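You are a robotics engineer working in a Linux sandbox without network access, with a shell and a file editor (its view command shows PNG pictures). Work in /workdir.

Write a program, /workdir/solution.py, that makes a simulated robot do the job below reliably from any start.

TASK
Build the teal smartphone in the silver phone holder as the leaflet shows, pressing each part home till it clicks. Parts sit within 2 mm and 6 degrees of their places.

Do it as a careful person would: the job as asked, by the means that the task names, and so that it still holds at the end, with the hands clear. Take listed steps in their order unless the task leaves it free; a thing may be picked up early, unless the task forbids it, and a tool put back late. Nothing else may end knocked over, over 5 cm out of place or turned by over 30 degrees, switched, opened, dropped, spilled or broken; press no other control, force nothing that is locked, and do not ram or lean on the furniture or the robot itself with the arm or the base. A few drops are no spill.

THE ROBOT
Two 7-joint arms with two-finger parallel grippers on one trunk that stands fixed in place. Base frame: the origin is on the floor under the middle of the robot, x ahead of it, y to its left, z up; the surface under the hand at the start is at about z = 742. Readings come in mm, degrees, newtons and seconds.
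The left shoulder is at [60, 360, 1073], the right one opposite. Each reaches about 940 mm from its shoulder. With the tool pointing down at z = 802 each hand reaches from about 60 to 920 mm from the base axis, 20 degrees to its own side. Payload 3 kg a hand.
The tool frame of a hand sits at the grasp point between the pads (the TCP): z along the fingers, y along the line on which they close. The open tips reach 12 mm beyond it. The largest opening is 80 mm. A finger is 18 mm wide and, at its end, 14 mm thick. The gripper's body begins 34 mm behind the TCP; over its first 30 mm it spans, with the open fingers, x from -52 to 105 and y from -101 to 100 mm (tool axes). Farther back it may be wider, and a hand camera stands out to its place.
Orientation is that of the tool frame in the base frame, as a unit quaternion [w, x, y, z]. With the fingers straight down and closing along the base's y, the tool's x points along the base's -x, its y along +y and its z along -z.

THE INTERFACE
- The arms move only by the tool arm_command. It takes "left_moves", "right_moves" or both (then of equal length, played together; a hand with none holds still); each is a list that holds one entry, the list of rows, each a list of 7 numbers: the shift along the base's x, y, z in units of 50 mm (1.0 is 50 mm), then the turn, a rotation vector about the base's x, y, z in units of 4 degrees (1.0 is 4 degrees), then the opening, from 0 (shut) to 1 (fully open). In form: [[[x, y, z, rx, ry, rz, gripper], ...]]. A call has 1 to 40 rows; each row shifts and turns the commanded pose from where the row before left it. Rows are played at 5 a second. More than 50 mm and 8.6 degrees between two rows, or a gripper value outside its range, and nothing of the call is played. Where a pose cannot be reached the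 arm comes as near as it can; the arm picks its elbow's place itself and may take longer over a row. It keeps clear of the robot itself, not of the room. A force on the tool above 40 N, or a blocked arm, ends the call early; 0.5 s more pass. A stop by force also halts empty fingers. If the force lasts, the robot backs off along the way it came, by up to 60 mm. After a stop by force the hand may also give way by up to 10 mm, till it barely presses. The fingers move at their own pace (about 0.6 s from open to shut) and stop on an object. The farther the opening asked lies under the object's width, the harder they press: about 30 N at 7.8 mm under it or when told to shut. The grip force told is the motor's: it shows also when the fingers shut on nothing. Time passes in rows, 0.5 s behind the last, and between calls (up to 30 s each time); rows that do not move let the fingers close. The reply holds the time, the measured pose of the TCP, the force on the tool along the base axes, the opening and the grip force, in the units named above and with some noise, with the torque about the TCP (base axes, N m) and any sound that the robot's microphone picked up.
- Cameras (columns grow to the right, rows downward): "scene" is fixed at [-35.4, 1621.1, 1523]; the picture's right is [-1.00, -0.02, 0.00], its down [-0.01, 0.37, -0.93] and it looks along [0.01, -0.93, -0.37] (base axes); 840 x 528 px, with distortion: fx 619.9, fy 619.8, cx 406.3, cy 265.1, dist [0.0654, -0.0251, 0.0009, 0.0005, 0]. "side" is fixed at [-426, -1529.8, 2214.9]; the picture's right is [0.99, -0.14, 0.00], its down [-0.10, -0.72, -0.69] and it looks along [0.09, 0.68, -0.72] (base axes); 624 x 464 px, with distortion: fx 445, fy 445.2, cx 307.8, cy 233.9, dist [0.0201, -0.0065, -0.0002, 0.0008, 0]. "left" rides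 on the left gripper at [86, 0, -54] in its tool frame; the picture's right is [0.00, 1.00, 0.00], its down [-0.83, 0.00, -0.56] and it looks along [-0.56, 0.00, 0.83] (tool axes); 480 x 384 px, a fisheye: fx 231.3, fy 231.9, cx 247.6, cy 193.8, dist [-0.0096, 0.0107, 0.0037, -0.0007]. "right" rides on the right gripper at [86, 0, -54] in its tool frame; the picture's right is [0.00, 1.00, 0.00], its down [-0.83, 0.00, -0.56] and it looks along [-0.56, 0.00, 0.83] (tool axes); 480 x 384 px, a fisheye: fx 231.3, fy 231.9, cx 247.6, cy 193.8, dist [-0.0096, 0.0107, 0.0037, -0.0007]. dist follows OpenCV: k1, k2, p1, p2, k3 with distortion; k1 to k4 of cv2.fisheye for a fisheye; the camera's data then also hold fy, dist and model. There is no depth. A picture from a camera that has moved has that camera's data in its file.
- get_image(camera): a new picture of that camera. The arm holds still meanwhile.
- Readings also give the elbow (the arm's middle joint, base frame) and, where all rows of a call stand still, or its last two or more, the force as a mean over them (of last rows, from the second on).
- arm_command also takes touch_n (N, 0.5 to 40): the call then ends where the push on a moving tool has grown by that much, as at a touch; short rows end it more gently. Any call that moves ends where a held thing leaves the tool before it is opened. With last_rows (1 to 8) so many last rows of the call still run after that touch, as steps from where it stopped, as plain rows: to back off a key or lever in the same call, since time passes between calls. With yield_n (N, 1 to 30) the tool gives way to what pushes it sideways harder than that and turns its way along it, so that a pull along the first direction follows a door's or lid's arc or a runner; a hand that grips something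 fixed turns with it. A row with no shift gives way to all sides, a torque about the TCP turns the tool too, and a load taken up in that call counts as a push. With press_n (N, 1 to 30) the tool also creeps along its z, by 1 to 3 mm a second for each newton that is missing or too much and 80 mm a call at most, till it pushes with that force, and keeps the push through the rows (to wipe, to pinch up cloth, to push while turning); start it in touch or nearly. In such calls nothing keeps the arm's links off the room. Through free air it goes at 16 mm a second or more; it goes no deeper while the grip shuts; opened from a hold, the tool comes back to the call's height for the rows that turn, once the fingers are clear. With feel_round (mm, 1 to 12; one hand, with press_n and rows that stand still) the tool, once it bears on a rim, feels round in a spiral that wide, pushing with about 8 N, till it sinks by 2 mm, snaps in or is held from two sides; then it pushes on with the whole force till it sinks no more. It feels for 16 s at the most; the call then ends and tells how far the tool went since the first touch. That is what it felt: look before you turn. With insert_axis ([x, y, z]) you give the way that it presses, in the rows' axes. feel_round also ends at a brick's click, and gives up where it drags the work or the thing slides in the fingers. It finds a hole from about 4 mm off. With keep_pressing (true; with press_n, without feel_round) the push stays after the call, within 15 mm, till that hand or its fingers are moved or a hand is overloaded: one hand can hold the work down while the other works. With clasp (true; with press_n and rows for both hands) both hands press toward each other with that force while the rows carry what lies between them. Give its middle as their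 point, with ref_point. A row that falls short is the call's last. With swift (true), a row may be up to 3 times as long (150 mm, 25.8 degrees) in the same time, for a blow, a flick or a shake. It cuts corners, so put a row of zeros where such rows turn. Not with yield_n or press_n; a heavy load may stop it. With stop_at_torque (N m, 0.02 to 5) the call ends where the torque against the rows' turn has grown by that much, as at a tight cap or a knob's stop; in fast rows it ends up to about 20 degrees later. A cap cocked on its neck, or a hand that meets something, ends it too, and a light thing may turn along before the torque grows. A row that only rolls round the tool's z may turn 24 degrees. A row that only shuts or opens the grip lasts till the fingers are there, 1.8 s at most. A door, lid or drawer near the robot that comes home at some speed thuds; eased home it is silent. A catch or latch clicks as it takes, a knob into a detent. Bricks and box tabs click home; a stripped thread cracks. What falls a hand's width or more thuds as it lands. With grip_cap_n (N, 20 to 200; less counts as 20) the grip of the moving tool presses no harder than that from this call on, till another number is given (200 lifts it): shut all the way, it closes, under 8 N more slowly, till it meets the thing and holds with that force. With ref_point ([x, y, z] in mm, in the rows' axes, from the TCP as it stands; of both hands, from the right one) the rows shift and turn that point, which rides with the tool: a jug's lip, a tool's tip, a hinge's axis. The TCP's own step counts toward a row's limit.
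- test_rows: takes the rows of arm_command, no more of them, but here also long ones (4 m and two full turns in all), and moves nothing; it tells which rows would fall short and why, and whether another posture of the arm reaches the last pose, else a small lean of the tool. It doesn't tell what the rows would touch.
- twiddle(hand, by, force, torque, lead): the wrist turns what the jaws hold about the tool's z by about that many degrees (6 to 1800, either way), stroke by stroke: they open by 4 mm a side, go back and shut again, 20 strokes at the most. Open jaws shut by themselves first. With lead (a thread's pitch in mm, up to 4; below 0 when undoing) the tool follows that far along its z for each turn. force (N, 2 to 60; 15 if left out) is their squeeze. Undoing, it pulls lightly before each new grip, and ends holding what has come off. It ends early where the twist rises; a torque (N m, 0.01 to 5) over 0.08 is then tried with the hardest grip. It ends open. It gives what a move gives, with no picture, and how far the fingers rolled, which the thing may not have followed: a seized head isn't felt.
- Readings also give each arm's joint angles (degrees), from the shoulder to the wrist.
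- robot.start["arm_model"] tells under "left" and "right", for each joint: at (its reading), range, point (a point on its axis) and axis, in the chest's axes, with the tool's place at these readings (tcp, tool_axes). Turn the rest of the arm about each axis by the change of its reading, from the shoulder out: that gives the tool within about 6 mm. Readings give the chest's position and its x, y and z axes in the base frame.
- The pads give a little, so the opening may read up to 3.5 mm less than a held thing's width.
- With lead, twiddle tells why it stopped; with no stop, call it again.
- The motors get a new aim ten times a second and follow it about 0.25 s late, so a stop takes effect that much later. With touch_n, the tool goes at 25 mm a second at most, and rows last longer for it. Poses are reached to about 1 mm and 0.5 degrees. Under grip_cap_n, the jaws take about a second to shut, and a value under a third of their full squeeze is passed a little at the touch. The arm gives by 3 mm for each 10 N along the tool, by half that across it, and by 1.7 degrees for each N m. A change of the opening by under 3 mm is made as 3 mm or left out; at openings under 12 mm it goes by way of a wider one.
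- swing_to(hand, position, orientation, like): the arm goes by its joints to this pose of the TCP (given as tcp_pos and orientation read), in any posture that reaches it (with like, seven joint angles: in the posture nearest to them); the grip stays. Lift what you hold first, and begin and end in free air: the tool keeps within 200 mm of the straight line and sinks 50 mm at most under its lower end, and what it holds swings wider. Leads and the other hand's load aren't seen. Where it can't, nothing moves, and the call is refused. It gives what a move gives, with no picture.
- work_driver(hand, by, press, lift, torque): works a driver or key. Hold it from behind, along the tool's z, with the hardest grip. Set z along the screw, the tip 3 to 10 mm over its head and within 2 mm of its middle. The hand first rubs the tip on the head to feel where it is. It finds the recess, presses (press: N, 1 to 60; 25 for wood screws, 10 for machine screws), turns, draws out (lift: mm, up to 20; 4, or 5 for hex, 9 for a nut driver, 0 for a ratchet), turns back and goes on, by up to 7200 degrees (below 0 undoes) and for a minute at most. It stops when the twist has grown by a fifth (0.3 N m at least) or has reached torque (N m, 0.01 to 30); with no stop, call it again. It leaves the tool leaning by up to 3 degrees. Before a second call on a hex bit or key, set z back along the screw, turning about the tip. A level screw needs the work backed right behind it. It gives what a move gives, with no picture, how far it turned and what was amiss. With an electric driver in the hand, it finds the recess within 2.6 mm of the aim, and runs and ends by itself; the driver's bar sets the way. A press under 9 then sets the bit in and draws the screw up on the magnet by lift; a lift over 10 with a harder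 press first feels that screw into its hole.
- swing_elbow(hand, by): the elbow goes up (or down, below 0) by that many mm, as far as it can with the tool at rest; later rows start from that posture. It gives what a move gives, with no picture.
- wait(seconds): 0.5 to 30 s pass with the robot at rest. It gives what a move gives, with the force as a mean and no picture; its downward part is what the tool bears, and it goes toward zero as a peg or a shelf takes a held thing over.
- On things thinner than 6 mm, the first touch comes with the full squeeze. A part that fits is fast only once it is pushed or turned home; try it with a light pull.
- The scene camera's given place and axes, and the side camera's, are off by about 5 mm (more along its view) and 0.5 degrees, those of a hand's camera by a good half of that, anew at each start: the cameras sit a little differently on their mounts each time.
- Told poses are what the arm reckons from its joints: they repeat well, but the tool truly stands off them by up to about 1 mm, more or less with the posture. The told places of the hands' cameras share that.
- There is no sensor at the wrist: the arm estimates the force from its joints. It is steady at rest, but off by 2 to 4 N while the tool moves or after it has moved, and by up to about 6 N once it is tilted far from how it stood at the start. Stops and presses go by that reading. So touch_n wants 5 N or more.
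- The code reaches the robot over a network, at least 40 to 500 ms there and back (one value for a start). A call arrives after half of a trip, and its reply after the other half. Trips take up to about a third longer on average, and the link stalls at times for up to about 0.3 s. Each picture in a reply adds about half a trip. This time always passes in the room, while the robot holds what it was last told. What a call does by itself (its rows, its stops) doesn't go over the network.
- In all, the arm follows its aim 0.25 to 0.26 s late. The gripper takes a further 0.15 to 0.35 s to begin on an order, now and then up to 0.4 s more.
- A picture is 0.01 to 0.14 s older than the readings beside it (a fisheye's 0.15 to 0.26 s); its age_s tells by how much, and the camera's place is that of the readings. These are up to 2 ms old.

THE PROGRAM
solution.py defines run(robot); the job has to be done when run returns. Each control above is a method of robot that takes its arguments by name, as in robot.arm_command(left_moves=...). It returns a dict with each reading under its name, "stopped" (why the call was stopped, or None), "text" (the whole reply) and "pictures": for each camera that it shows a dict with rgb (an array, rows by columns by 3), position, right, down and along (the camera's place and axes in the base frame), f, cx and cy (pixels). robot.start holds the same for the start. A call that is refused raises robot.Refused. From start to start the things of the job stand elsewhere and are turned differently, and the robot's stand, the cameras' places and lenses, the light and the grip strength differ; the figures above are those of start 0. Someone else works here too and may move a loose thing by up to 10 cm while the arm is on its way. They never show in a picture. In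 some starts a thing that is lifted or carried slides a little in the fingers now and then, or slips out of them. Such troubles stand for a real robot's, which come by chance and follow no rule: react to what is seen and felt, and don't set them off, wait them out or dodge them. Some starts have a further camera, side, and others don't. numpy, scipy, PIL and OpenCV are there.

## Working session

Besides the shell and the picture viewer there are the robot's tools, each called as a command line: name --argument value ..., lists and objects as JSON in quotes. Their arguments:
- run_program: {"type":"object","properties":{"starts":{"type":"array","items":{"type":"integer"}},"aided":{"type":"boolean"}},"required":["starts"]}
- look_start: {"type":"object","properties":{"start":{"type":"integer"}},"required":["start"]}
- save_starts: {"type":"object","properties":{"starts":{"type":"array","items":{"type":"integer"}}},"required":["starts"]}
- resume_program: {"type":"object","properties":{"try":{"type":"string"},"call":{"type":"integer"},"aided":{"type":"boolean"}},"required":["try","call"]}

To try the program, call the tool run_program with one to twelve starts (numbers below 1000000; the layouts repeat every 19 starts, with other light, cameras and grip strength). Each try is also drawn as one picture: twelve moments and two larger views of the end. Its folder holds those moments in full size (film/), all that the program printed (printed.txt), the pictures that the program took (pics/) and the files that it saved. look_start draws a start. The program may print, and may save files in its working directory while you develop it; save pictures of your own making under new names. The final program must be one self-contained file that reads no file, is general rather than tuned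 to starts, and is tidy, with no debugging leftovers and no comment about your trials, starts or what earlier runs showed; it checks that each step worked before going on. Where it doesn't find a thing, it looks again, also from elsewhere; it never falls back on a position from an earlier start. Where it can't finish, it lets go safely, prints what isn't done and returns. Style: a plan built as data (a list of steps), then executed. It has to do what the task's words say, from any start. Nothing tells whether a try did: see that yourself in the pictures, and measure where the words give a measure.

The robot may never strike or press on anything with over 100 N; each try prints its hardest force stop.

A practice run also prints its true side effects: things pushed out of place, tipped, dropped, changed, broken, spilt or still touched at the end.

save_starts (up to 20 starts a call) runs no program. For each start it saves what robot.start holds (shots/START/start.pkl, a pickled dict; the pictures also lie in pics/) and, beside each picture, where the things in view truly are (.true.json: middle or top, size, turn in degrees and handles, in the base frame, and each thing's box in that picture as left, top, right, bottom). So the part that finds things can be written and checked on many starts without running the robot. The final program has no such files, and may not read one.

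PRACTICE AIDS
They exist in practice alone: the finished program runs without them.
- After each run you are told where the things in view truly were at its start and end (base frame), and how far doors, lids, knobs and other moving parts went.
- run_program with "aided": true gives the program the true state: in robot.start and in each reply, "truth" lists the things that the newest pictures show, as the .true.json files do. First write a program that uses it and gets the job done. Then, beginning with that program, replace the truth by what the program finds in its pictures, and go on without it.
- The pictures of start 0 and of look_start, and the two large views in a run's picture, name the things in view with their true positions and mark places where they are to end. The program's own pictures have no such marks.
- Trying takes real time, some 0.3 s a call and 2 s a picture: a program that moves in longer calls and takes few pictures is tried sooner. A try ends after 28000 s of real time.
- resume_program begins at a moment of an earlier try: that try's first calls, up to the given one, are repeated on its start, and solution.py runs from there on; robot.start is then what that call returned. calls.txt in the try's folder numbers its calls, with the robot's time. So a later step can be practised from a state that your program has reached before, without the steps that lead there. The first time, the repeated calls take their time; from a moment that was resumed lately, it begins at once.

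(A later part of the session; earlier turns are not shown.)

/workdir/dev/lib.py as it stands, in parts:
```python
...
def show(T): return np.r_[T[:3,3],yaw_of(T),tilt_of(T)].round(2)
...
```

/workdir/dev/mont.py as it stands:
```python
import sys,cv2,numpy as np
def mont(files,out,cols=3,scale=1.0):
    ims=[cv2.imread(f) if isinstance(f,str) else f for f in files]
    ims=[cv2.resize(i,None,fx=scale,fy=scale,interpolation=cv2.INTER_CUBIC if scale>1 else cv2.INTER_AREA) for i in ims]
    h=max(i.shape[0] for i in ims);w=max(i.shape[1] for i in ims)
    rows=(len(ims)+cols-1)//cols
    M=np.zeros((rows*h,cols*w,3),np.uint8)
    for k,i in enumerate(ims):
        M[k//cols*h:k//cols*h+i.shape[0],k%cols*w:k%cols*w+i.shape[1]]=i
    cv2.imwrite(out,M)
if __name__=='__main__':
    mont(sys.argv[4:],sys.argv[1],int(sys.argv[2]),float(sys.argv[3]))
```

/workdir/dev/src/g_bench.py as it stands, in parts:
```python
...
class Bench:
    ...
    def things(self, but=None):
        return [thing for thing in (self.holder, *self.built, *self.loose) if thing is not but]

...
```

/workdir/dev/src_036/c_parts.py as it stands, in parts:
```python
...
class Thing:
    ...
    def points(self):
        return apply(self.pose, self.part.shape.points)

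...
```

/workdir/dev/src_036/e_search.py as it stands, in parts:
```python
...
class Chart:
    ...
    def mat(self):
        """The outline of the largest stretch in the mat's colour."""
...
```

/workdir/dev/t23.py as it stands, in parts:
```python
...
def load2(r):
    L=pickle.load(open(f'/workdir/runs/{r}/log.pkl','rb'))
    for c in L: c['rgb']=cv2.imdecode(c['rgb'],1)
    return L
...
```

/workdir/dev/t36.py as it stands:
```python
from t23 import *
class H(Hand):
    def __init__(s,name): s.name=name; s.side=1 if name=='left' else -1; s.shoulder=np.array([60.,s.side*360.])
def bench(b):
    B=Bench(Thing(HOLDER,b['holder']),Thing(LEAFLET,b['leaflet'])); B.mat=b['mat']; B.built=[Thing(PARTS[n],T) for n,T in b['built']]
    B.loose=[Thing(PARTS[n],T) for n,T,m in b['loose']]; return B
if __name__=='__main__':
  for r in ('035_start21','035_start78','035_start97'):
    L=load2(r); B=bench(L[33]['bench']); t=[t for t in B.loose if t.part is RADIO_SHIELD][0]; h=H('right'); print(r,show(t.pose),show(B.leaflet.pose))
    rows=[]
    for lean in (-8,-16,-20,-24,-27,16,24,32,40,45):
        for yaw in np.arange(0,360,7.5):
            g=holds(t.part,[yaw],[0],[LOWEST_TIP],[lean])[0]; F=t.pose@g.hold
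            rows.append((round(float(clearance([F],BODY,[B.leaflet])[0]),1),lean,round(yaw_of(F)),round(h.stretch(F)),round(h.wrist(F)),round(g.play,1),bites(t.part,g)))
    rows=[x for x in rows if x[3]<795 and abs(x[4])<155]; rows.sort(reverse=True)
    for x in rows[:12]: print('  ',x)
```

```bash
cd /workdir/dev; cat src/d_fit.py src/e_search.py
```

```text
# ---------------------------------------------------------------- fitting things to pictures

LENS_FIELD = 1.0
COLOUR_STIFFNESS = 0.3
NOISE_FACTOR = 20
FAINT_EDGE = 0.05
OPPONENTS = np.array([[0.58, 0.58, 0.58], [1.8, -1.8, 0], [1.0, 1.0, -2.0]], np.float32).T

Match = namedtuple("Match", "normal pull score likeness")
Fit = namedtuple("Fit", "pose score likeness normal")


def finger_corners(opening):
    """The corners of each finger's tip and of its flaring root, in the hand's axes."""
    for side in (-1, 1):
        edges = side * (opening / 2 + np.array([0, 14, 7, 28]))
        yield grid((-9.5, 9.5), edges[:2], (0, 19))
        yield np.r_[grid((-10, 10), edges[1:3], (15,)), grid((-11, 11), edges[2:], (33, 50))]


class View:
    """A hand camera's picture, with the poses of hand and camera and the pixels that show the room."""

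    def __init__(self, picture, hand, opening, correction, tint):
        self.rgb = (picture["rgb"] * tint).astype(np.float32)
        self.focal = np.array([picture["f"], picture["fy"]])
        self.centre = np.array([picture["cx"], picture["cy"]])
        self.bend = np.r_[np.asarray(picture["dist"])[::-1], 1.0]
        axes = Rotation.from_matrix(np.transpose([picture["right"], picture["down"], picture["along"]]))
        self.hand, self.camera = hand, rigid(axes.as_matrix(), picture["position"]) @ correction
        pixels = np.indices(self.rgb.shape[:2])[::-1].transpose(1, 2, 0)
        rays = self.rays(pixels) @ hand[:3, :3]
        in_field = np.linalg.norm((pixels - self.centre) / self.focal, axis=2) < LENS_FIELD
        self.clear = in_field & (rays[..., 0] < -2.05 * rays[..., 2])
        for corners in finger_corners(opening):
            self.clear &= ~self.outline(apply(hand, corners), 3)

    def project(self, points):
        local = (points - self.camera[:3, 3]) @ self.camera[:3, :3]
        off_axis = np.maximum(np.hypot(local[..., 0], local[..., 1]), 1e-9)
        angle = np.arctan2(off_axis, local[..., 2])
        scale = angle * np.polyval(self.bend, np.minimum(angle, 1.5) ** 2) / off_axis
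        return local[..., :2] * scale[..., None] * self.focal + self.centre

    def rays(self, pixels):
        flat = (pixels - self.centre) / self.focal
        angle = bent = np.maximum(np.hypot(flat[..., 0], flat[..., 1]), 1e-9)
        for _ in range(3):
            angle = bent / np.polyval(self.bend, angle ** 2)
        local = np.concatenate([flat * (np.sin(angle) / bent)[..., None], np.cos(angle)[..., None]], axis=-1)
        return local @ self.camera[:3, :3].T

    def on_plane(self, pixels, frame, z):
        """Where the pixels' rays meet the plane at height z of a frame."""
        rays, eye = self.rays(pixels), self.camera[:3, 3]
        reach = (z - (eye - frame[:3, 3]) @ frame[:3, 2]) / np.minimum(rays @ frame[:3, 2], -1e-3)
        return eye + rays * reach[..., None]

    def outline(self, points, margin):
        """Mask of the points' convex hull in the picture."""
        mask = np.zeros(self.rgb.shape[:2], np.uint8)
        hull = cv2.convexHull(np.round(self.project(points)).astype(np.int32))
        cv2.fillPoly(mask, [hull], 1)
        cv2.polylines(mask, [hull], True, 1, 2 * margin)
        return mask > 0

    def painted(self, things):
        return paint(things, (), np.array(self.clear.shape[::-1]), self.project, self.camera[:3, 3])

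    def imagined(self, things):
        """The picture that those things alone would give."""
        canvas, faces = self.painted(things)
        return smoothed(usual_colours(faces)[canvas], 0.8)

    def without(self, things, margin):
        """The same view with the pixels that show those things ruled out."""
        view = copy.copy(self)
        view.clear = self.clear & (cv2.dilate(self.painted(things)[0], np.ones((2 * margin + 1,) * 2)) == 0)
        return view

    def share_seen(self, points):
        pixels = np.clip(self.project(points).astype(int), -1, self.clear.shape[::-1]) + 1
        return float(np.pad(self.clear, 1)[pixels[:, 1], pixels[:, 0]].mean())


def paint(things, backdrop, size, project, eye):
    """A picture of face numbers, and each number's face: its colour, its facing and whether it is of the things."""
    strokes, faces = [], {("ground", None, False): 0}
    for thing in [*backdrop, *things]:
        shape, frame = thing.part.shape, thing.pose
        corners = project(apply(frame, shape.points[::3]))
        if (corners.max(axis=0) < -size / 2).any() or (corners.min(axis=0) > 1.5 * size).any():
            continue
        base = frame[2, 3] + (shape.points[:, :2] @ frame[2, :2]).max()
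        quarters, own = round((yaw_of(frame) - yaw_of(things[0].pose)) / 90), thing in things
        for height, order, colour, facing, rings in shape.strokes(
                lambda points: project(apply(frame, points)), apply(inverse(frame), eye), size):
            face = colour, None if facing is None else (facing + quarters) % 4, own
            strokes.append((base + height, order, faces.setdefault(face, len(faces)), rings))
    canvas = np.zeros(size[::-1], np.uint8)
    for _, _, number, rings in sorted(strokes, key=lambda stroke: stroke[:2]):
        cv2.fillPoly(canvas, rings, number, cv2.LINE_8, 4)
    return canvas, list(faces)


def usual_colours(faces):
    return np.array([np.multiply(COLOURS[colour], 1.0 if facing is None else SIDE_SHADE)
                     for colour, facing, _ in faces], np.float32)


def coverage(view, things, backdrop, around, margin):
    """The window round some points, the faces that show in it, and each face's share of each pixel."""
    pixels = view.project(around)
    low = np.maximum(np.floor(pixels.min(axis=0)).astype(int) - margin, 0)
    high = np.minimum(np.ceil(pixels.max(axis=0)).astype(int) + margin, view.clear.shape[::-1])
    width, height = high - low
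    if min(width, height) < 2 * margin:
        return None
    fine = 3 if width * height > 10000 else 5
    canvas, faces = paint(things, backdrop, (high - low) * fine,
                          lambda points: (view.project(points) - low + 0.5) * fine - 0.5, view.camera[:3, 3])
    shown = np.bincount(canvas.ravel(), minlength=len(faces)) > 0
    cells = np.add.outer(np.arange(height * fine) // fine * width, np.arange(width * fine) // fine)
    counts = np.bincount((cells * shown.sum() + (np.cumsum(shown) - 1)[canvas]).ravel(), minlength=width * height * shown.sum())
    shares = counts.reshape(height, width, -1).astype(np.float32) / fine ** 2
    return np.s_[low[1]:high[1], low[0]:high[0]], list(itertools.compress(faces, shown)), shares


def smoothed(stack, sigma):
    return cv2.GaussianBlur(stack, (2 * int(2.5 * sigma + 0.5) + 1,) * 2, sigma).reshape(stack.shape) if sigma else stack


def compare(view, things, backdrop=(), soften=0.0, focus=None):
    """How things agree with a picture, and which twist about the first of them would improve that.

    The pixels near their edges count, or all within the hull of the focus points. The score is the share
    of the picture's detail that is explained when each face may take any colour, so that the light matters
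    little; the likeness is that share when each face has its usual colour.
    """
    reach = int(4 + 2 * soften)
    points = np.concatenate([thing.points() for thing in things])
    drawn = coverage(view, things, backdrop, points if focus is None else focus, reach + 2)
    if drawn is None:
        return None
    window, faces, shares = drawn
    own = np.array([face[2] for face in faces])
    body = shares[..., own].sum(axis=2, keepdims=True)
    if focus is None:
        tones = shares @ (own * np.arange(1, len(faces) + 1)).astype(np.float32)
        flat = cv2.morphologyEx(tones, cv2.MORPH_GRADIENT, np.ones((2, 2))) < 0.2
        used = view.clear[window] & (cv2.distanceTransform(flat.astype(np.uint8), cv2.DIST_L2, 3) < reach)
    else:
        used = view.clear[window] & view.outline(focus, 1)[window]
    if used.sum() < 40 or not own.any():
        return None
    blur = float(np.hypot(0.8, soften))
    basis = smoothed(np.dstack([shares, smoothed(body, 3.0) * (1 - body)]), blur)
    weight, box = used.astype(np.float32)[..., None], (2 * reach + 1,) * 2
    spread = cv2.blur(weight, box)[used][:, None]

    def detail(stack):
        return stack[used] - cv2.blur(stack * weight, box).reshape(stack.shape)[used] / spread

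    picture, pattern = detail(smoothed(view.rgb[window], soften)), detail(basis)
    usual = np.r_[usual_colours(faces), [np.multiply(COLOURS["ground"], -0.3)]].astype(np.float32)
    expected, seen = pattern @ usual @ OPPONENTS, picture @ OPPONENTS
    gain = float(np.clip((expected * seen).sum() / ((expected ** 2).sum() + 1), 0.45, 1.8))
    likeness = 1 - float(((seen - gain * expected) ** 2).sum() / ((seen ** 2).sum() + 1))
    trust, ridge = np.ones((len(picture), 1), np.float32), COLOUR_STIFFNESS * np.eye(len(usual))
    for _ in range(2):
        weighted = pattern * trust
        gram = inverse(weighted.T @ pattern + ridge)
        colours = (gram @ (weighted.T @ picture + COLOUR_STIFFNESS * gain * usual)).astype(np.float32)
        error = picture - pattern @ colours
        misfit = (error ** 2).mean(axis=1, keepdims=True)
        trust = 1 / (1 + misfit / (9 * np.median(misfit) + 4))
    score = 1 - float((error ** 2).sum() / ((picture ** 2).sum() + 1))

    model, frame = basis @ colours, things[0].pose
    moves = np.minimum(8 * smoothed(body, blur), 1)
    slopes = detail(moves * np.dstack([np.gradient(model, axis=1), np.gradient(model, axis=0)]))
    rows, columns = np.nonzero(used)
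    depth = 0.7 * apply(inverse(frame), points)[:, 2].max()
    spots = view.on_plane(np.c_[columns + window[1].start, rows + window[0].start], frame, depth)
    here = view.project(spots)
    shifts = np.stack([view.project(spots + 0.1 * axis) - here for axis in np.eye(3)], axis=2) * 10
    turns = np.cross((spots - frame[:3, 3])[:, None], shifts) * np.radians(1)
    flow = np.concatenate([shifts, turns], axis=2).astype(np.float32)
    change = -(slopes[:, :3, None] * flow[:, None, 0] + slopes[:, 3:, None] * flow[:, None, 1])
    absorbed = ((pattern * trust).T @ change.reshape(len(change), -1)).reshape(-1, 3, 6)
    trusted = (change * trust[..., None]).reshape(-1, 6)
    normal = trusted.T @ change.reshape(-1, 6) - sum(absorbed[:, c].T @ gram @ absorbed[:, c] for c in range(3))
    noise = NOISE_FACTOR * (float((trust * misfit).mean()) + 1) * (1 + soften) ** 2
    return Match(normal / noise, trusted.T @ error.ravel() / noise, score, likeness)


def tones_of(rgb):
    """How colours differ from that of the bare mat, in lightness and two hues."""
    return np.log((rgb + 20) / np.add(COLOURS["ground"], 20)).astype(np.float32) @ OPPONENTS


def edges_of(rgb):
    slopes = np.dstack(np.gradient(tones_of(smoothed(rgb, 1.0)), axis=(0, 1)))
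    return slopes / np.hypot(np.linalg.norm(slopes, axis=2, keepdims=True), FAINT_EDGE)


def slide(before, after, thing):
    """By how many rows of pixels a held thing has moved between two views of the same hand.
    The light on it changes on the way, so its colours and its edges both have to show the move."""
    rows, columns = np.nonzero(before.outline(thing.points(), 0) & before.clear)
    shifts = np.arange(-12, 13)
    moved = np.clip(rows + shifts[:, None], 0, len(after.rgb) - 1), columns
    change = np.log((after.rgb[moved] + 20) / (before.rgb[rows, columns] + 20))
    colour_misfit = np.abs((change - np.median(change, axis=(1, 2), keepdims=True)) @ OPPONENTS).mean(axis=(1, 2))
    old, new = edges_of(before.rgb)[rows, columns], edges_of(after.rgb)[moved]
    edge_match = ((old * new).sum(axis=2) ** 2).sum(axis=1) / np.linalg.norm((new ** 2).sum(axis=2), axis=1)
    return np.abs(shifts[[colour_misfit.argmin(), edge_match.argmax()]]).min()


def carried(things, frame):
    """The things moved together, so that the first comes to the frame."""
    motion = frame @ inverse(things[0].pose)
    return [Thing(thing.part, motion @ thing.pose) for thing in things]


def fit(views, things, slack, backdrop=(), softens=(2.0, 1.0, 0.0), expected=None):
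    """Refines the pose of things that move together, in all views at once.

    The slack tells how far each of the six freedoms may be from the expected pose, in that pose's axes.
    """
    frame = things[0].pose
    expected = frame if expected is None else expected
    axes = np.kron(np.eye(2), expected[:3, :3])
    prior = axes @ np.diag(1 / np.square(slack)) @ axes.T
    for soften in softens:
        for _ in range(8):
            matches = [match for view in views if (match := compare(view, carried(things, frame), backdrop, soften))]
            if not matches:
                return Fit(things[0].pose, 0.0, 0.0, np.zeros((6, 6)))
            normal = sum(match.normal for match in matches)
            step = np.linalg.solve(normal + prior, sum(match.pull for match in matches) + prior @ twist_between(frame, expected))
            size = np.linalg.norm(step[:3]) + np.radians(np.linalg.norm(step[3:])) * things[0].part.shape.radius
            frame = nudged(frame, step * min(1.0, (1.5 + 1.5 * soften) / max(size, 1e-9)))
            if size < 0.07 + 0.15 * soften:
                break
    return Fit(frame, float(np.mean([m.score for m in matches])), float(np.mean([m.likeness for m in matches])), normal)


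# ---------------------------------------------------------------- searching pictures

TABLE = 742.0
LEAFLET_LEAN = 58.0
MOUNT_PLAY = np.array([3, 3, 3, 0.3, 0.3, 0.3])
FIXED = 0.01
SPECK_STRENGTH = 0.045
LEAST_MERIT, LEAST_GAIN = 0.55, 0.15

Sighting = namedtuple("Sighting", "merit pose")


def merit_of(sighting):
    return sighting.merit


class Chart:
    """Views put together as seen from straight above, on the plane of a level frame. Rows run along its y."""

    def __init__(self, views, frame, width, length, pixel):
        xs, ys = (np.arange(-size / 2, size / 2, pixel) for size in (width, length))
        self.views, self.frame, self.pixel = views, frame, pixel
        self.spots = apply(frame, grid(xs, ys, [0])).reshape(len(xs), len(ys), 3).transpose(1, 0, 2)
        self.maps, self.weights = [], []
        for view in views:
            self.maps.append(np.ascontiguousarray(view.project(self.spots), np.float32))
            clear = cv2.remap(view.clear.astype(np.float32), self.maps[-1], None, cv2.INTER_LINEAR) > 0.99
            self.weights.append(clear * (150 ** 2 / ((self.spots - view.camera[:3, 3]) ** 2).sum(axis=2)) ** 6)
        self.seen = sum(self.weights) > 0
        self.tones = self.merged(view.rgb for view in views)

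    def merged(self, pictures):
        """The chart's tones from one picture for each view. The nearest camera counts most."""
        total = sum(cv2.remap(smoothed(rgb, 0.3 * (self.pixel - 1)), pixels, None, cv2.INTER_LINEAR) * weight[..., None]
                    for rgb, pixels, weight in zip(pictures, self.maps, self.weights))
        return tones_of(total / np.maximum(sum(self.weights), 1e-30)[..., None]) * self.seen[..., None]

    def pattern(self, part, yaw):
        """The tones that a part would have on the chart, and where it would cover it."""
        fine, size = 3, 2 * int(part.shape.radius / self.pixel) + 11
        canvas, faces = paint([Thing(part, pose(yaw=yaw))], (), np.full(2, size * fine),
                              lambda points: (points @ self.frame[:3, :2] / self.pixel + size / 2) * fine - 0.5, np.array([0, 0, 1e6]))
        rgb = cv2.resize(usual_colours(faces)[canvas], (size, size), interpolation=cv2.INTER_AREA)
        mask = (canvas[1::fine, 1::fine] > 0).astype(np.float32)
        return tones_of(smoothed(rgb, 0.8)) * mask[..., None], mask

    def peaks(self, values, least):
        """Rows and columns of the values' local peaks, the highest first."""
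        spacing = 2 * int(10 / self.pixel) + 1
        found = np.argwhere((values == cv2.dilate(values, np.ones((spacing, spacing)))) & (values > least) & self.seen)
        return sorted(map(tuple, found), key=lambda peak: -values[peak])

    def sightings(self, part, known):
        """The poses in which the part explains the chart better than the known things alone, the best first."""
        unexplained = ((self.tones - self.merged(view.imagined(known) for view in self.views)) ** 2).sum(axis=2)
        power, yaws, scores = (self.tones ** 2).sum(axis=2), np.arange(0, 360 / part.symmetry, 6), []
        for yaw in yaws:
            pattern, mask = self.pattern(part, yaw)
            before = cv2.filter2D(unexplained, -1, mask)
            after = (cv2.filter2D(power, -1, mask) + (pattern ** 2).sum()
                     - 2 * sum(cv2.filter2D(self.tones[..., c], -1, pattern[..., c]) for c in range(3)))
            around = cv2.filter2D(unexplained, -1, cv2.dilate(mask, np.ones((7, 7))) - mask)
            scores.append((before - after) / (before + after + around))
        best, which = np.max(scores, axis=0), np.argmax(scores, axis=0)
        return [Sighting(best[peak], pose(*self.spots[peak], yaws[which[peak]])) for peak in self.peaks(best, 0.05)]

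    def specks(self):
        """Spots where something small stands out from all that surrounds it."""
        coded = np.clip(self.tones * (30, 90, 90) + 128, 0, 255).astype(np.uint8)
        contrast = (coded.astype(np.float32) - cv2.medianBlur(coded, 2 * int(22 / self.pixel) + 1)) / 60
        strength = smoothed(np.minimum(np.linalg.norm(contrast, axis=2), 0.5) * self.seen, 3 / self.pixel)
        radius = round(14 / self.pixel)
        ring = cv2.circle(np.zeros((2 * radius + 1,) * 2, np.uint8), (radius, radius), radius, 1)
        return [self.spots[peak] for peak in self.peaks(strength - cv2.dilate(strength, ring), SPECK_STRENGTH)]

    def mat(self):
        """The outline of the largest stretch in the mat's colour."""
        tones = smoothed(self.tones, 1.5)
        bare = self.seen & (np.abs(tones[..., 1:]) < 0.15).all(axis=2) & (tones[..., 0] > -0.9)
        bare = cv2.morphologyEx(bare.astype(np.uint8), cv2.MORPH_OPEN, np.ones((5, 5)))
        labels = cv2.connectedComponents(bare)[1]
        return cv2.convexHull(self.spots[labels == np.bincount(labels[labels > 0]).argmax(), :2].astype(np.float32))


def best_views(views, thing, count=2):
    """The nearest views that show most of a thing."""
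    points = thing.points()[::4]
    ranked = sorted(((view.share_seen(points) ** 2 / np.linalg.norm(view.camera[:3, 3] - thing.pose[:3, 3]), index)
                     for index, view in enumerate(views)), reverse=True)
    return [views[index] for worth, index in ranked[:count] if worth > 0.5 * ranked[0][0]]


def resting(part, frame, supports):
    """The pose in which the part comes to lie when it is lowered from a level frame onto the things and the table."""
    local = part.shape.underside
    tops = np.max([np.full(len(local), TABLE), *(thing.tops(apply(frame, local)) for thing in supports)], axis=0)
    slopes = (-0.7, 0.7)
    z, along_x, along_y = linprog([1, 0, 0], -np.c_[np.ones(len(local)), local[:, :2]], -tops, bounds=[(TABLE, None), slopes, slopes]).x
    return pose(*frame[:2, 3], z, yaw_of(frame)) @ rigid(turn(np.degrees(np.arctan([along_y, -along_x, 0]))))


def buried(part, frame, known):
    """Whether a small part at that pose would be inside one of the known things."""
    return part.small and any(thing.tops(frame[None, :3, 3])[0] > frame[2, 3] + 1.8 for thing in known)


def surroundings(part, frame):
    """Points that span a little more than the part at that pose."""
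    return apply(frame, part.shape.points * (1.2, 1.2, 1))


def judged(views, things, known, focus, soften=0.0):
    """The first thing's pose, with how well the things explain all pixels in the focus."""
    matches = [match for view in views if (match := compare(view, things, known, soften, focus))]
    return Sighting(float(np.mean([match.score + match.likeness for match in matches] or [0])), things[0].pose)


def lying_pose(views, part, sighted, known):
    """Fits a part sighted at some level: on the table and on the things there, and turned either way round.
    The merit is nil where the known things alone explain the pictures as well."""
    views = best_views(views, Thing(part, sighted))
    if not views:
        return Sighting(0.0, sighted)

    def at_level(z):
        spot = views[0].on_plane(views[0].project(sighted[:3, 3]), np.eye(4), z + 0.7 * part.shape.height)
        return pose(*spot[:2], z, yaw_of(sighted))

    def fitted(start):
        z, tilt = FIXED if start[2, 3] < TABLE + 0.5 else 2, FIXED if part.small or tilt_of(start) < 1 else 4
        found = fit(views, [Thing(part, start)], (8, 8, z, tilt, tilt, 8), known, (1.5, 0.0) if part.small else (4.0, 2.0, 0.0))
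        return Sighting(-np.inf, start) if buried(part, found.pose, known) else judged(views, [Thing(part, found.pose)], known, focus)

    level = resting(part, sighted, known)[2, 3]
    starts = [at_level(TABLE)] + [resting(part, at_level(level), known)] * bool(level > TABLE + 1)
    focus = np.concatenate([surroundings(part, start) for start in starts])
    best = max(map(fitted, starts), key=merit_of)
    width, length = bounds(part.shape.points[:, :2])[2:]
    turns = [] if part.symmetry > 1 else [90, 180, 270] if 0.7 < width / length < 1.4 else [180]
    best = max([best, *(fitted(best.pose @ pose(yaw=yaw)) for yaw in turns)], key=merit_of)
    return best if best.merit > judged(views, known, (), focus).merit + LEAST_GAIN else best._replace(merit=0.0)


def turned(views, part, frame, backdrop, focus):
    """The part at a spot, roughly turned the way that suits the views best."""
    things = [Thing(part, pose(*frame[:3, 3], yaw)) for yaw in np.arange(0, 360 / part.symmetry, 30)]
    return max(things, key=lambda thing: judged(views, [thing], backdrop, focus, 1.0).merit)


def identify(views, frame, kinds):
    """The small thing near a level frame, with the merit and pose of each kind of part that it might be."""
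    merits = {}
    for _ in range(2):
        focus = apply(frame, np.r_[np.c_[disc(28), np.zeros(20)], np.c_[disc(28), np.full(20, 7)]])
        for part in kinds:
            found = fit(views, [turned(views, part, frame, (), focus)], (4, 4, FIXED, FIXED, FIXED, 20), softens=(1.5, 0.0))
            seen = np.mean([view.share_seen(apply(found.pose, part.shape.points)) for view in views])
            merits[part] = Sighting(seen * judged(views, [Thing(part, found.pose)], (), focus).merit, found.pose)
        ranked = sorted(merits, key=lambda part: -merits[part].merit)
        best = merits[ranked[0]].pose
        kinds, frame = ranked if apart(best, frame) > 2 else ranked[:4], best
    return Thing(kinds[0], frame, merits)


def mat_tint(views):
    """The gains that give the mat, which covers most of the table in front of the robot, its usual colour."""
    chart = Chart(views, pose(560, -50, TABLE), 300, 600, 3)
    ground = np.array(COLOURS["ground"])
    return ground / ((ground + 20) * np.exp(np.median(chart.tones[chart.seen], axis=0) @ inverse(OPPONENTS)) - 20)


def find_holder(views):
    sightings = Chart(views, pose(600, -50, TABLE + 9), 560, 760, 3).sightings(HOLDER, [])[:3]
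    fits = [fit(views, [Thing(HOLDER, at_height(sighting.pose, TABLE))], (10, 10, FIXED, FIXED, FIXED, 8)) for sighting in sightings]
    return max([Sighting(0.0, None), *(Sighting(found.score + found.likeness, found.pose) for found in fits)], key=merit_of)


def find_leaflet(views, holder):
    """The leaflet's foot is a long edge from mat to white beyond the top of the holder."""
    edges = []
    for yaw in np.arange(-24, 25, 2):
        chart = Chart(views, holder.pose @ pose(yaw=yaw) @ pose(y=190), 1000, 220, 2.5)
        white = chart.tones @ np.float32([0.5, 0, -0.7])
        step = np.clip(white[4:] - white[:-4], -0.1, 0.3) * chart.seen[4:] * chart.seen[:-4]
        step *= np.exp(-(chart.tones[:-4] ** 2 @ np.float32([1, 10, 10])))
        strength = cv2.blur(step, (int(420 / chart.pixel), 1), borderType=cv2.BORDER_CONSTANT)
        row, column = np.unravel_index(strength.argmax(), strength.shape)
        edges.append((strength.max(), *chart.spots[row + 2, column], yaw_of(chart.frame) + 90))
    strength, *foot = max(edges)
    return Sighting(strength, pose(*foot) @ rigid(turn([0, -LEAFLET_LEAN, 0])))


def calibrate(views, holder):
    """The correction of a camera's mount with which all its views agree on the holder, and the holder's pose."""
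    correction, place = np.eye(4), holder.pose
    for softens in ((4.0, 2.0, 1.0), (1.0, 0.0)):
        sights = []
        for view in views:
            found = fit([view], [Thing(HOLDER, place)], (8, 8, 3, 0.6, 0.6, 3), softens=softens)
            values, vectors = np.linalg.eigh(found.normal)
            root = np.sqrt(np.maximum(values, 0))[:, None] * vectors.T
            sights.append((view.camera, inverse(view.camera) @ found.pose, root))

        def errors(x):
            misses = [root @ twist_between(camera @ nudged(np.eye(4), x[:6]) @ seen, pose(x[6], x[7], TABLE, x[8]))
                      for camera, seen, root in sights]
            return np.concatenate([*misses, twist_between(np.eye(4), correction @ nudged(np.eye(4), x[:6])) / MOUNT_PLAY])

        best = least_squares(errors, np.r_[np.zeros(6), place[:2, 3], yaw_of(place)], loss="soft_l1", f_scale=2).x
        change, place = nudged(np.eye(4), best[:6]), pose(best[6], best[7], TABLE, best[8])
        correction = correction @ change
        for view in views:
            view.camera = view.camera @ change
    return correction, place
```

```bash
cd /workdir/dev; cat ../runs/036_start78/events.txt | cut -c1-260 | head -60; cat ../runs/036_start78/printed.txt | head -30
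cat > t40.py <<'E'
from t36 import *
import matplotlib
E
python -c "import matplotlib" ; ls /workdir/dev | head -100; ls /workdir/shots | head -50
```

```text
10 cal left [-0.72  0.06  4.38 -0.01 -0.08 -0.01] [681.4, -178.8, 742.0, -89.9, 0.0] [796.6, -162.4, 742.0, 2.1, 58.0]
10 datum left 0.0
16 cal right [-2.23  0.37  3.4  -0.29  0.17  0.79] [680.8, -179.5, 742.0, -90.6, 0.0] [796.6, -162.4, 742.0, 2.1, 58.0]
16    sink 12.9/0 12.1/-0 10.8/-1 9.4/1 8.4/2 7.0/1 6.0/2 6.0/4 6.0/5 xy [-0.2  0. ] F [ 0. -0.]
16 datum right 0.0
31   seek back cover [619.7, 33.7, 742.0, 81.7, 0.0] [([618.0, 33.0], 742.0, 82.0, 0)]
31   seek phone frame [581.1, 173.2, 742.0, 119.7, 0.0] [([580.0, 172.0], 742.0, 120.0, 0)]
31   seek board rest [738.6, 28.9, 742.0, 92.8, 0.0] [([737.0, 28.0], 742.0, -87.0, 0)]
31   seek main board [738.5, 28.8, 752.8, -87.0, 0.0] [([737.0, 28.0], 753.0, -87.0, 0)]
31   seek battery [734.2, 118.7, 751.9, -87.0, 0.0] [([733.0, 118.0], 753.0, -87.0, 0)]
31   seek charging board [512.3, -101.6, 742.0, 3.3, 0.0] [([511.0, -102.0], 742.0, 4.0, 0)]
31   gather [('lens c', 563.0, -529.0, 1.13), ('lens c', 756.0, -488.0, 0.9), ('wide c', 590.0, -469.0, 1.27), ('radio ', 869.0, -409.0, 1.19), ('finger', 588.0, -355.0, 1.46), ('main c', 524.0, -170.0, 1.7), ('zoom c', 710.0, -314.0, 1.47), ('headph', 604.0, 
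31 == phone frame t 180.6 real 515 n 57
33   measure right phone  > phone frame False [0.62, -0.33, 0.0] [579.6, 171.7, 744.4, 118.4, 0.0] ([632.0, 208.0], 742.0, 119.0, 0)
37   seek phone frame [633.2, 208.8, 742.0, 119.4, 0.0] [([632.0, 208.0], 742.0, 119.0, 0)]
39   measure left phone  > phone frame True [0.0, 1.35, 0.0] [632.9, 209.0, 742.0, 119.4, 0.0] ([632.0, 208.0], 742.0, 119.0, 0)
39   pick phone frame cost 0.2 hold [0.0, 0.0, 1.3, -90.0, 0.0] seatyaw False 60.0 68.0
39    sink 3.5/0 2.5/-1 1.6/-0 0.1/-0 xy [-0.2 -0.2] F [ 0. -1.]
39   held w 58.9 31.9
39   ! put_down the mat has no free spot ([632.7, 208.3, 786.9, 29.3, 0.5], 58.9, None, -7.4) 
39   ! put_down the mat has no free spot ([632.8, 208.3, 786.8, 29.3, 0.5], 58.9, None, -7.4) 
39   ! put_down the mat has no free spot ([632.8, 208.3, 786.8, 29.3, 0.5], 58.9, None, -7.4) 
39   ! put_down the mat has no free spot ([632.8, 208.3, 786.8, 29.3, 0.5], 58.9, None, -7.4) 
39   ! put_down the mat has no free spot ([632.8, 208.3, 786.8, 29.3, 0.5], 58.9, None, -7.4) 
39   ! put_down the mat has no free spot ([632.7, 208.3, 786.8, 29.3, 0.5], 58.9, None, -7.4) 
39   ! put_down the mat has no free spot ([632.8, 208.3, 786.8, 29.3, 0.5], 58.9, None, -7.4) 
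39   ! put_down the mat has no free spot ([632.8, 208.3, 786.8, 29.3, 0.5], 58.9, None, -7.4) 
39   ! put_down the mat has no free spot ([632.8, 208.3, 786.8, 29.3, 0.5], 58.9, None, -7.4) 
39   ! put_down the mat has no free spot ([632.8, 208.3, 786.8, 29.3, 0.5], 58.9, None, -7.4) 
39   ! put_down the mat has no free spot ([632.8, 208.3, 786.8, 29.3, 0.5], 58.9, None, -7.4) 
39   ! put_down the mat has no free spot ([632.8, 208.3, 786.8, 29.3, 0.5], 58.9, None, -7.4) 
39   ! put_down the mat has no free spot ([632.8, 208.3, 786.8, 29.3, 0.5], 58.9, None, -7.4) 
39   ! put_down the mat has no free spot ([632.8, 208.3, 786.8, 29.3, 0.5], 58.9, None, -7.4) 
39   ! put_down the mat has no free spot ([632.8, 208.3, 786.8, 29.3, 0.5], 58.9, None, -7.4) 
39   ! put_down the mat has no free spot ([632.8, 208.3, 786.8, 29.3, 0.5], 58.9, None, -7.4) 
39   ! put_down the mat has no free spot ([632.8, 208.3, 786.8, 29.3, 0.5], 58.9, None, -7.4) 
phone frame: the mat has no free spot; trying again
phone frame: the mat has no free spot; trying again
phone frame: the mat has no free spot; trying again
phone frame: the mat has no free spot; trying again
phone frame: the mat has no free spot; trying again
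phone frame: the mat has no free spot; trying again
phone frame: the mat has no free spot; trying again
phone frame: the mat has no free spot; trying again
phone frame: the mat has no free spot; trying again
phone frame: the mat has no free spot; trying again
phone frame: the mat has no free spot; trying again
phone frame: the mat has no free spot; trying again
phone frame: the mat has no free spot; trying again
phone frame: the mat has no free spot; trying again
the mat has no free spot; trying again
the mat has no free spot; trying again
the mat has no free spot; trying again
Giving up: could not finish
Not fitted: phone frame, charging board, main board, earpiece, radio shield, processor shield, wide camera, main camera, zoom camera, loudspeaker, vibration unit, headphone port, battery, back cover, lens cap, lens cap, lens cap, fingerprint reader
 {} t 374.7 real 736 cpu 136
ba.py
base.py
cal6.pkl
cols.pkl
dims.pkl
dims.py
dims2.pkl
dims2.py
e1.py
e10.py
e11.py
e12.py
e13.py
e2.py
e3.py
e4.py
e5.py
e6.py
e7.py
e8.py
e9.py
e_.py
ed.py
evs.sh
geo.py
grid.py
lg.py
lib.py
lib0.py
mech.py
mk.sh
models0.py
mont.py
old
ov.py
pairs.pkl
src
src_021
src_028
src_031
src_034
src_036
t1.py
t10.py
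t11.py
t12.py
t13.py
t14.py
t15.py
t16.py
t17.py
t18.py
t19.py
t2.py
t20.py
t21.py
t22.py
t23.py
t24.py
t25.py
t26.py
t3.py
t30.py
t31.py
t32.py
t33.py
t34.py
t35.py
t36.py
t4.py
t40.py
t5.py
t6.py
t7.py
t8.py
t9.py
tail_collect.py
tail_log.py
tail_resume.py
truth.pkl
x1.py
x2.py
x3.pkl
x3.py
x4.py
x5.py
0
1
10
11
12
13
14
15
16
17
18
2
3
4
5
6
7
8
9Traceback (most recent call last):
  File "<string>", line 1, in <module>
    import matplotlib
ModuleNotFoundError: No module named 'matplotlib'
```

```bash
cd /workdir/dev; cat lib.py; cat > t40.py <<'E'
from t36 import *
def draw(B,extra=(),S=0.8):
    img=np.full((int(620*S),int(1300*S),3),255,np.uint8)
    P=lambda p: np.round(np.c_[(650-np.asarray(p)[:,1])*S,(950-np.asarray(p)[:,0])*S]).astype(np.int32)
    cv2.fillPoly(img,[P(B.mat.reshape(-1,2))],(200,215,220))
    for t in [B.leaflet,*B.things()]:
        cv2.polylines(img,[cv2.convexHull(P(t.points()))],True,(0,0,0),1)
    a=np.linspace(0,2*np.pi,200)
    for s,c in ((1,(255,0,0)),(-1,(0,0,255))):
        for r in (725,775): cv2.polylines(img,[P(np.c_[60+r*np.cos(a),s*360+r*np.sin(a)])],False,c,1)
    for t in extra: cv2.polylines(img,[cv2.convexHull(P(t))],True,(0,150,0),2)
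    return img
if __name__=='__main__':
    L=load2('036_start78'); B=bench(L[-1]['bench']); cv2.imwrite('/workdir/v/a.png',draw(B))
    print(B.mat.reshape(-1,2).round()); print([(t.part.name,show(t.pose)) for t in B.loose])
E
python t40.py
```

```text
import os; os.environ['OMP_NUM_THREADS']='1'; os.environ['OPENBLAS_NUM_THREADS']='1'
import pickle,time,sys,glob
for f in sorted(glob.glob('/workdir/dev/src/*.py')): exec(compile(open(f).read(),f,'exec'))
cv2.setNumThreads(1)
from mont import mont
np.set_printoptions(suppress=True,linewidth=170)
def told(c):
    U,_,V=np.linalg.svd(np.array([c['right'],c['down'],c['along']]).T); return rigid(U@V,c['position'])
def mkv(c,X=np.eye(4),tint=1.):
    H=rigid(c['tcp'][1]@np.diag([-1.,1,-1]),c['tcp'][0])@pose(z=-12.5)
    return View(c,H,c['w'],X,tint)
def overlay(v,things,z=4,margin=12,backdrop=()):
    px=v.project(np.concatenate([t.points() for t in things])); lo=np.maximum(px.min(0).astype(int)-margin,0); hi=np.minimum(px.max(0).astype(int)+margin,(480,384))
    im=v.rgb[lo[1]:hi[1],lo[0]:hi[0]].copy(); im[~v.clear[lo[1]:hi[1],lo[0]:hi[0]]]*=.6
    im=cv2.resize(im,None,fx=z,fy=z,interpolation=cv2.INTER_CUBIC); im=(np.clip(im/255,0,1)**.7*290).clip(0,255).astype(np.uint8)[:,:,::-1].copy()
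    cv,_=paint(things,backdrop,np.array(im.shape[1::-1]),lambda p:(v.project(p)-lo+.5)*z-.5,v.camera[:3,3])
    e=(cv!=np.roll(cv,1,0))|(cv!=np.roll(cv,1,1)); im[e]=im[e]*.4+np.array([0,0,255])*.6
    return im
def show(T): return np.r_[T[:3,3],yaw_of(T),tilt_of(T)].round(2)
def label(im,s): cv2.putText(im,s,(3,14),0,.45,(0,255,255),1); return im
def mv(c,X=None,tint=None): return View(c,c['H'],c['w'],c['X'] if X is None else X,c['tint'] if tint is None else tint)
def load(r): return pickle.load(open(glob.glob(f'/workdir/runs/{r}*')[0]+'/log.pkl','rb'))
DS={2:'015_start2',6:'015_start6',**{s:f'016_start{s}' for s in(1,3,5,8,9,11,12,14,15,17)}}
def load(r):
    L=pickle.load(open(f'/workdir/runs/{DS.get(r,r)}/log.pkl','rb'))
    if r in DS:
        for h in('left','right'):
            t=mat_tint([mv(c,tint=1.) for c in L if c['hand']==h and c['tag']=='over'])
            for c in L:
                if c['hand']==h: c['tint']=t
    return L
PARTS={p.name:p for p in [s.part for s in build_plan()]+[REST,HOLDER]}; PARTS['slim battery']=BATTERY
def tthing(t):
    p=PARTS.get(t['name'])
    return p and Thing(p,pose(*t['centre'][:2],t['foot_top_z'][0],t['yaw']))
HP={2:(680,-180),6:(580,-180),1:(530,-130),3:(530,-80),5:(530,-180),8:(580,-30),9:(680,20),11:(680,-30),12:(580,-80),14:(530,-30),15:(680,-80),17:(630,-80)}
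def holder(s): return Thing(HOLDER,pose(HP[s][0]+.4,HP[s][1],742,-90))
[[1018.  233.]
 [1016.  235.]
 [ 496.  235.]
 [ 491.  233.]
 [ 488.  230.]
 [ 488. -587.]
 [ 491. -592.]
 [ 498. -595.]
 [1008. -595.]
 [1018. -590.]]
[('back cover', array([619.69,  33.73, 742.  ,  81.66,   0.01])), ('board rest', array([738.61,  28.94, 742.  ,  92.83,   0.  ])), ('main board', array([738.55,  28.78, 752.81, -87.01,   0.  ])), ('battery', array([734.19, 118.67, 751.94, -87.04,   0.  ])), ('charging board', array([ 512.33, -101.55,  742.  ,    3.32,    0.  ])), ('lens cap', array([ 562.52, -529.46,  742.  ,    1.24,    0.  ])), ('lens cap', array([ 755.87, -488.29,  742.  ,  -21.21,    0.  ])), ('wide camera', array([ 589.63, -469.06,  742.  ,   20.54,    0.  ])), ('radio shield', array([ 869.09, -408.89,  742.  ,    6.11,    0.  ])), ('fingerprint reader', array([ 588.32, -355.15,  742.  ,  -43.26,    0.  ])), ('main camera', array([ 523.82, -169.89,  742.  ,   64.3 ,    0.  ])), ('zoom camera', array([ 710.08, -313.52,  742.  ,   47.81,    0.  ])), ('headphone port', array([ 604.5 , -597.03,  742.  ,  138.61,    0.  ])), ('loudspeaker', array([ 537.09, -352.44,  742.  ,    0.66,    0.  ])), ('processor shield', array([ 539.98, -462.07,  742.  ,   55.21,    0.  ])), ('earpiece', array([590.76, -58.21, 742.  ,  89.48,   0.  ])), ('earpiece', array([494.82,   3.11, 742.  ,  97.72,   0.  ])), ('lens cap', array([ 482.08, -421.7 ,  742.  ,    3.38,    0.  ])), ('phone frame', array([633.17, 208.85, 741.99, 119.36,   0.02]))]
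```

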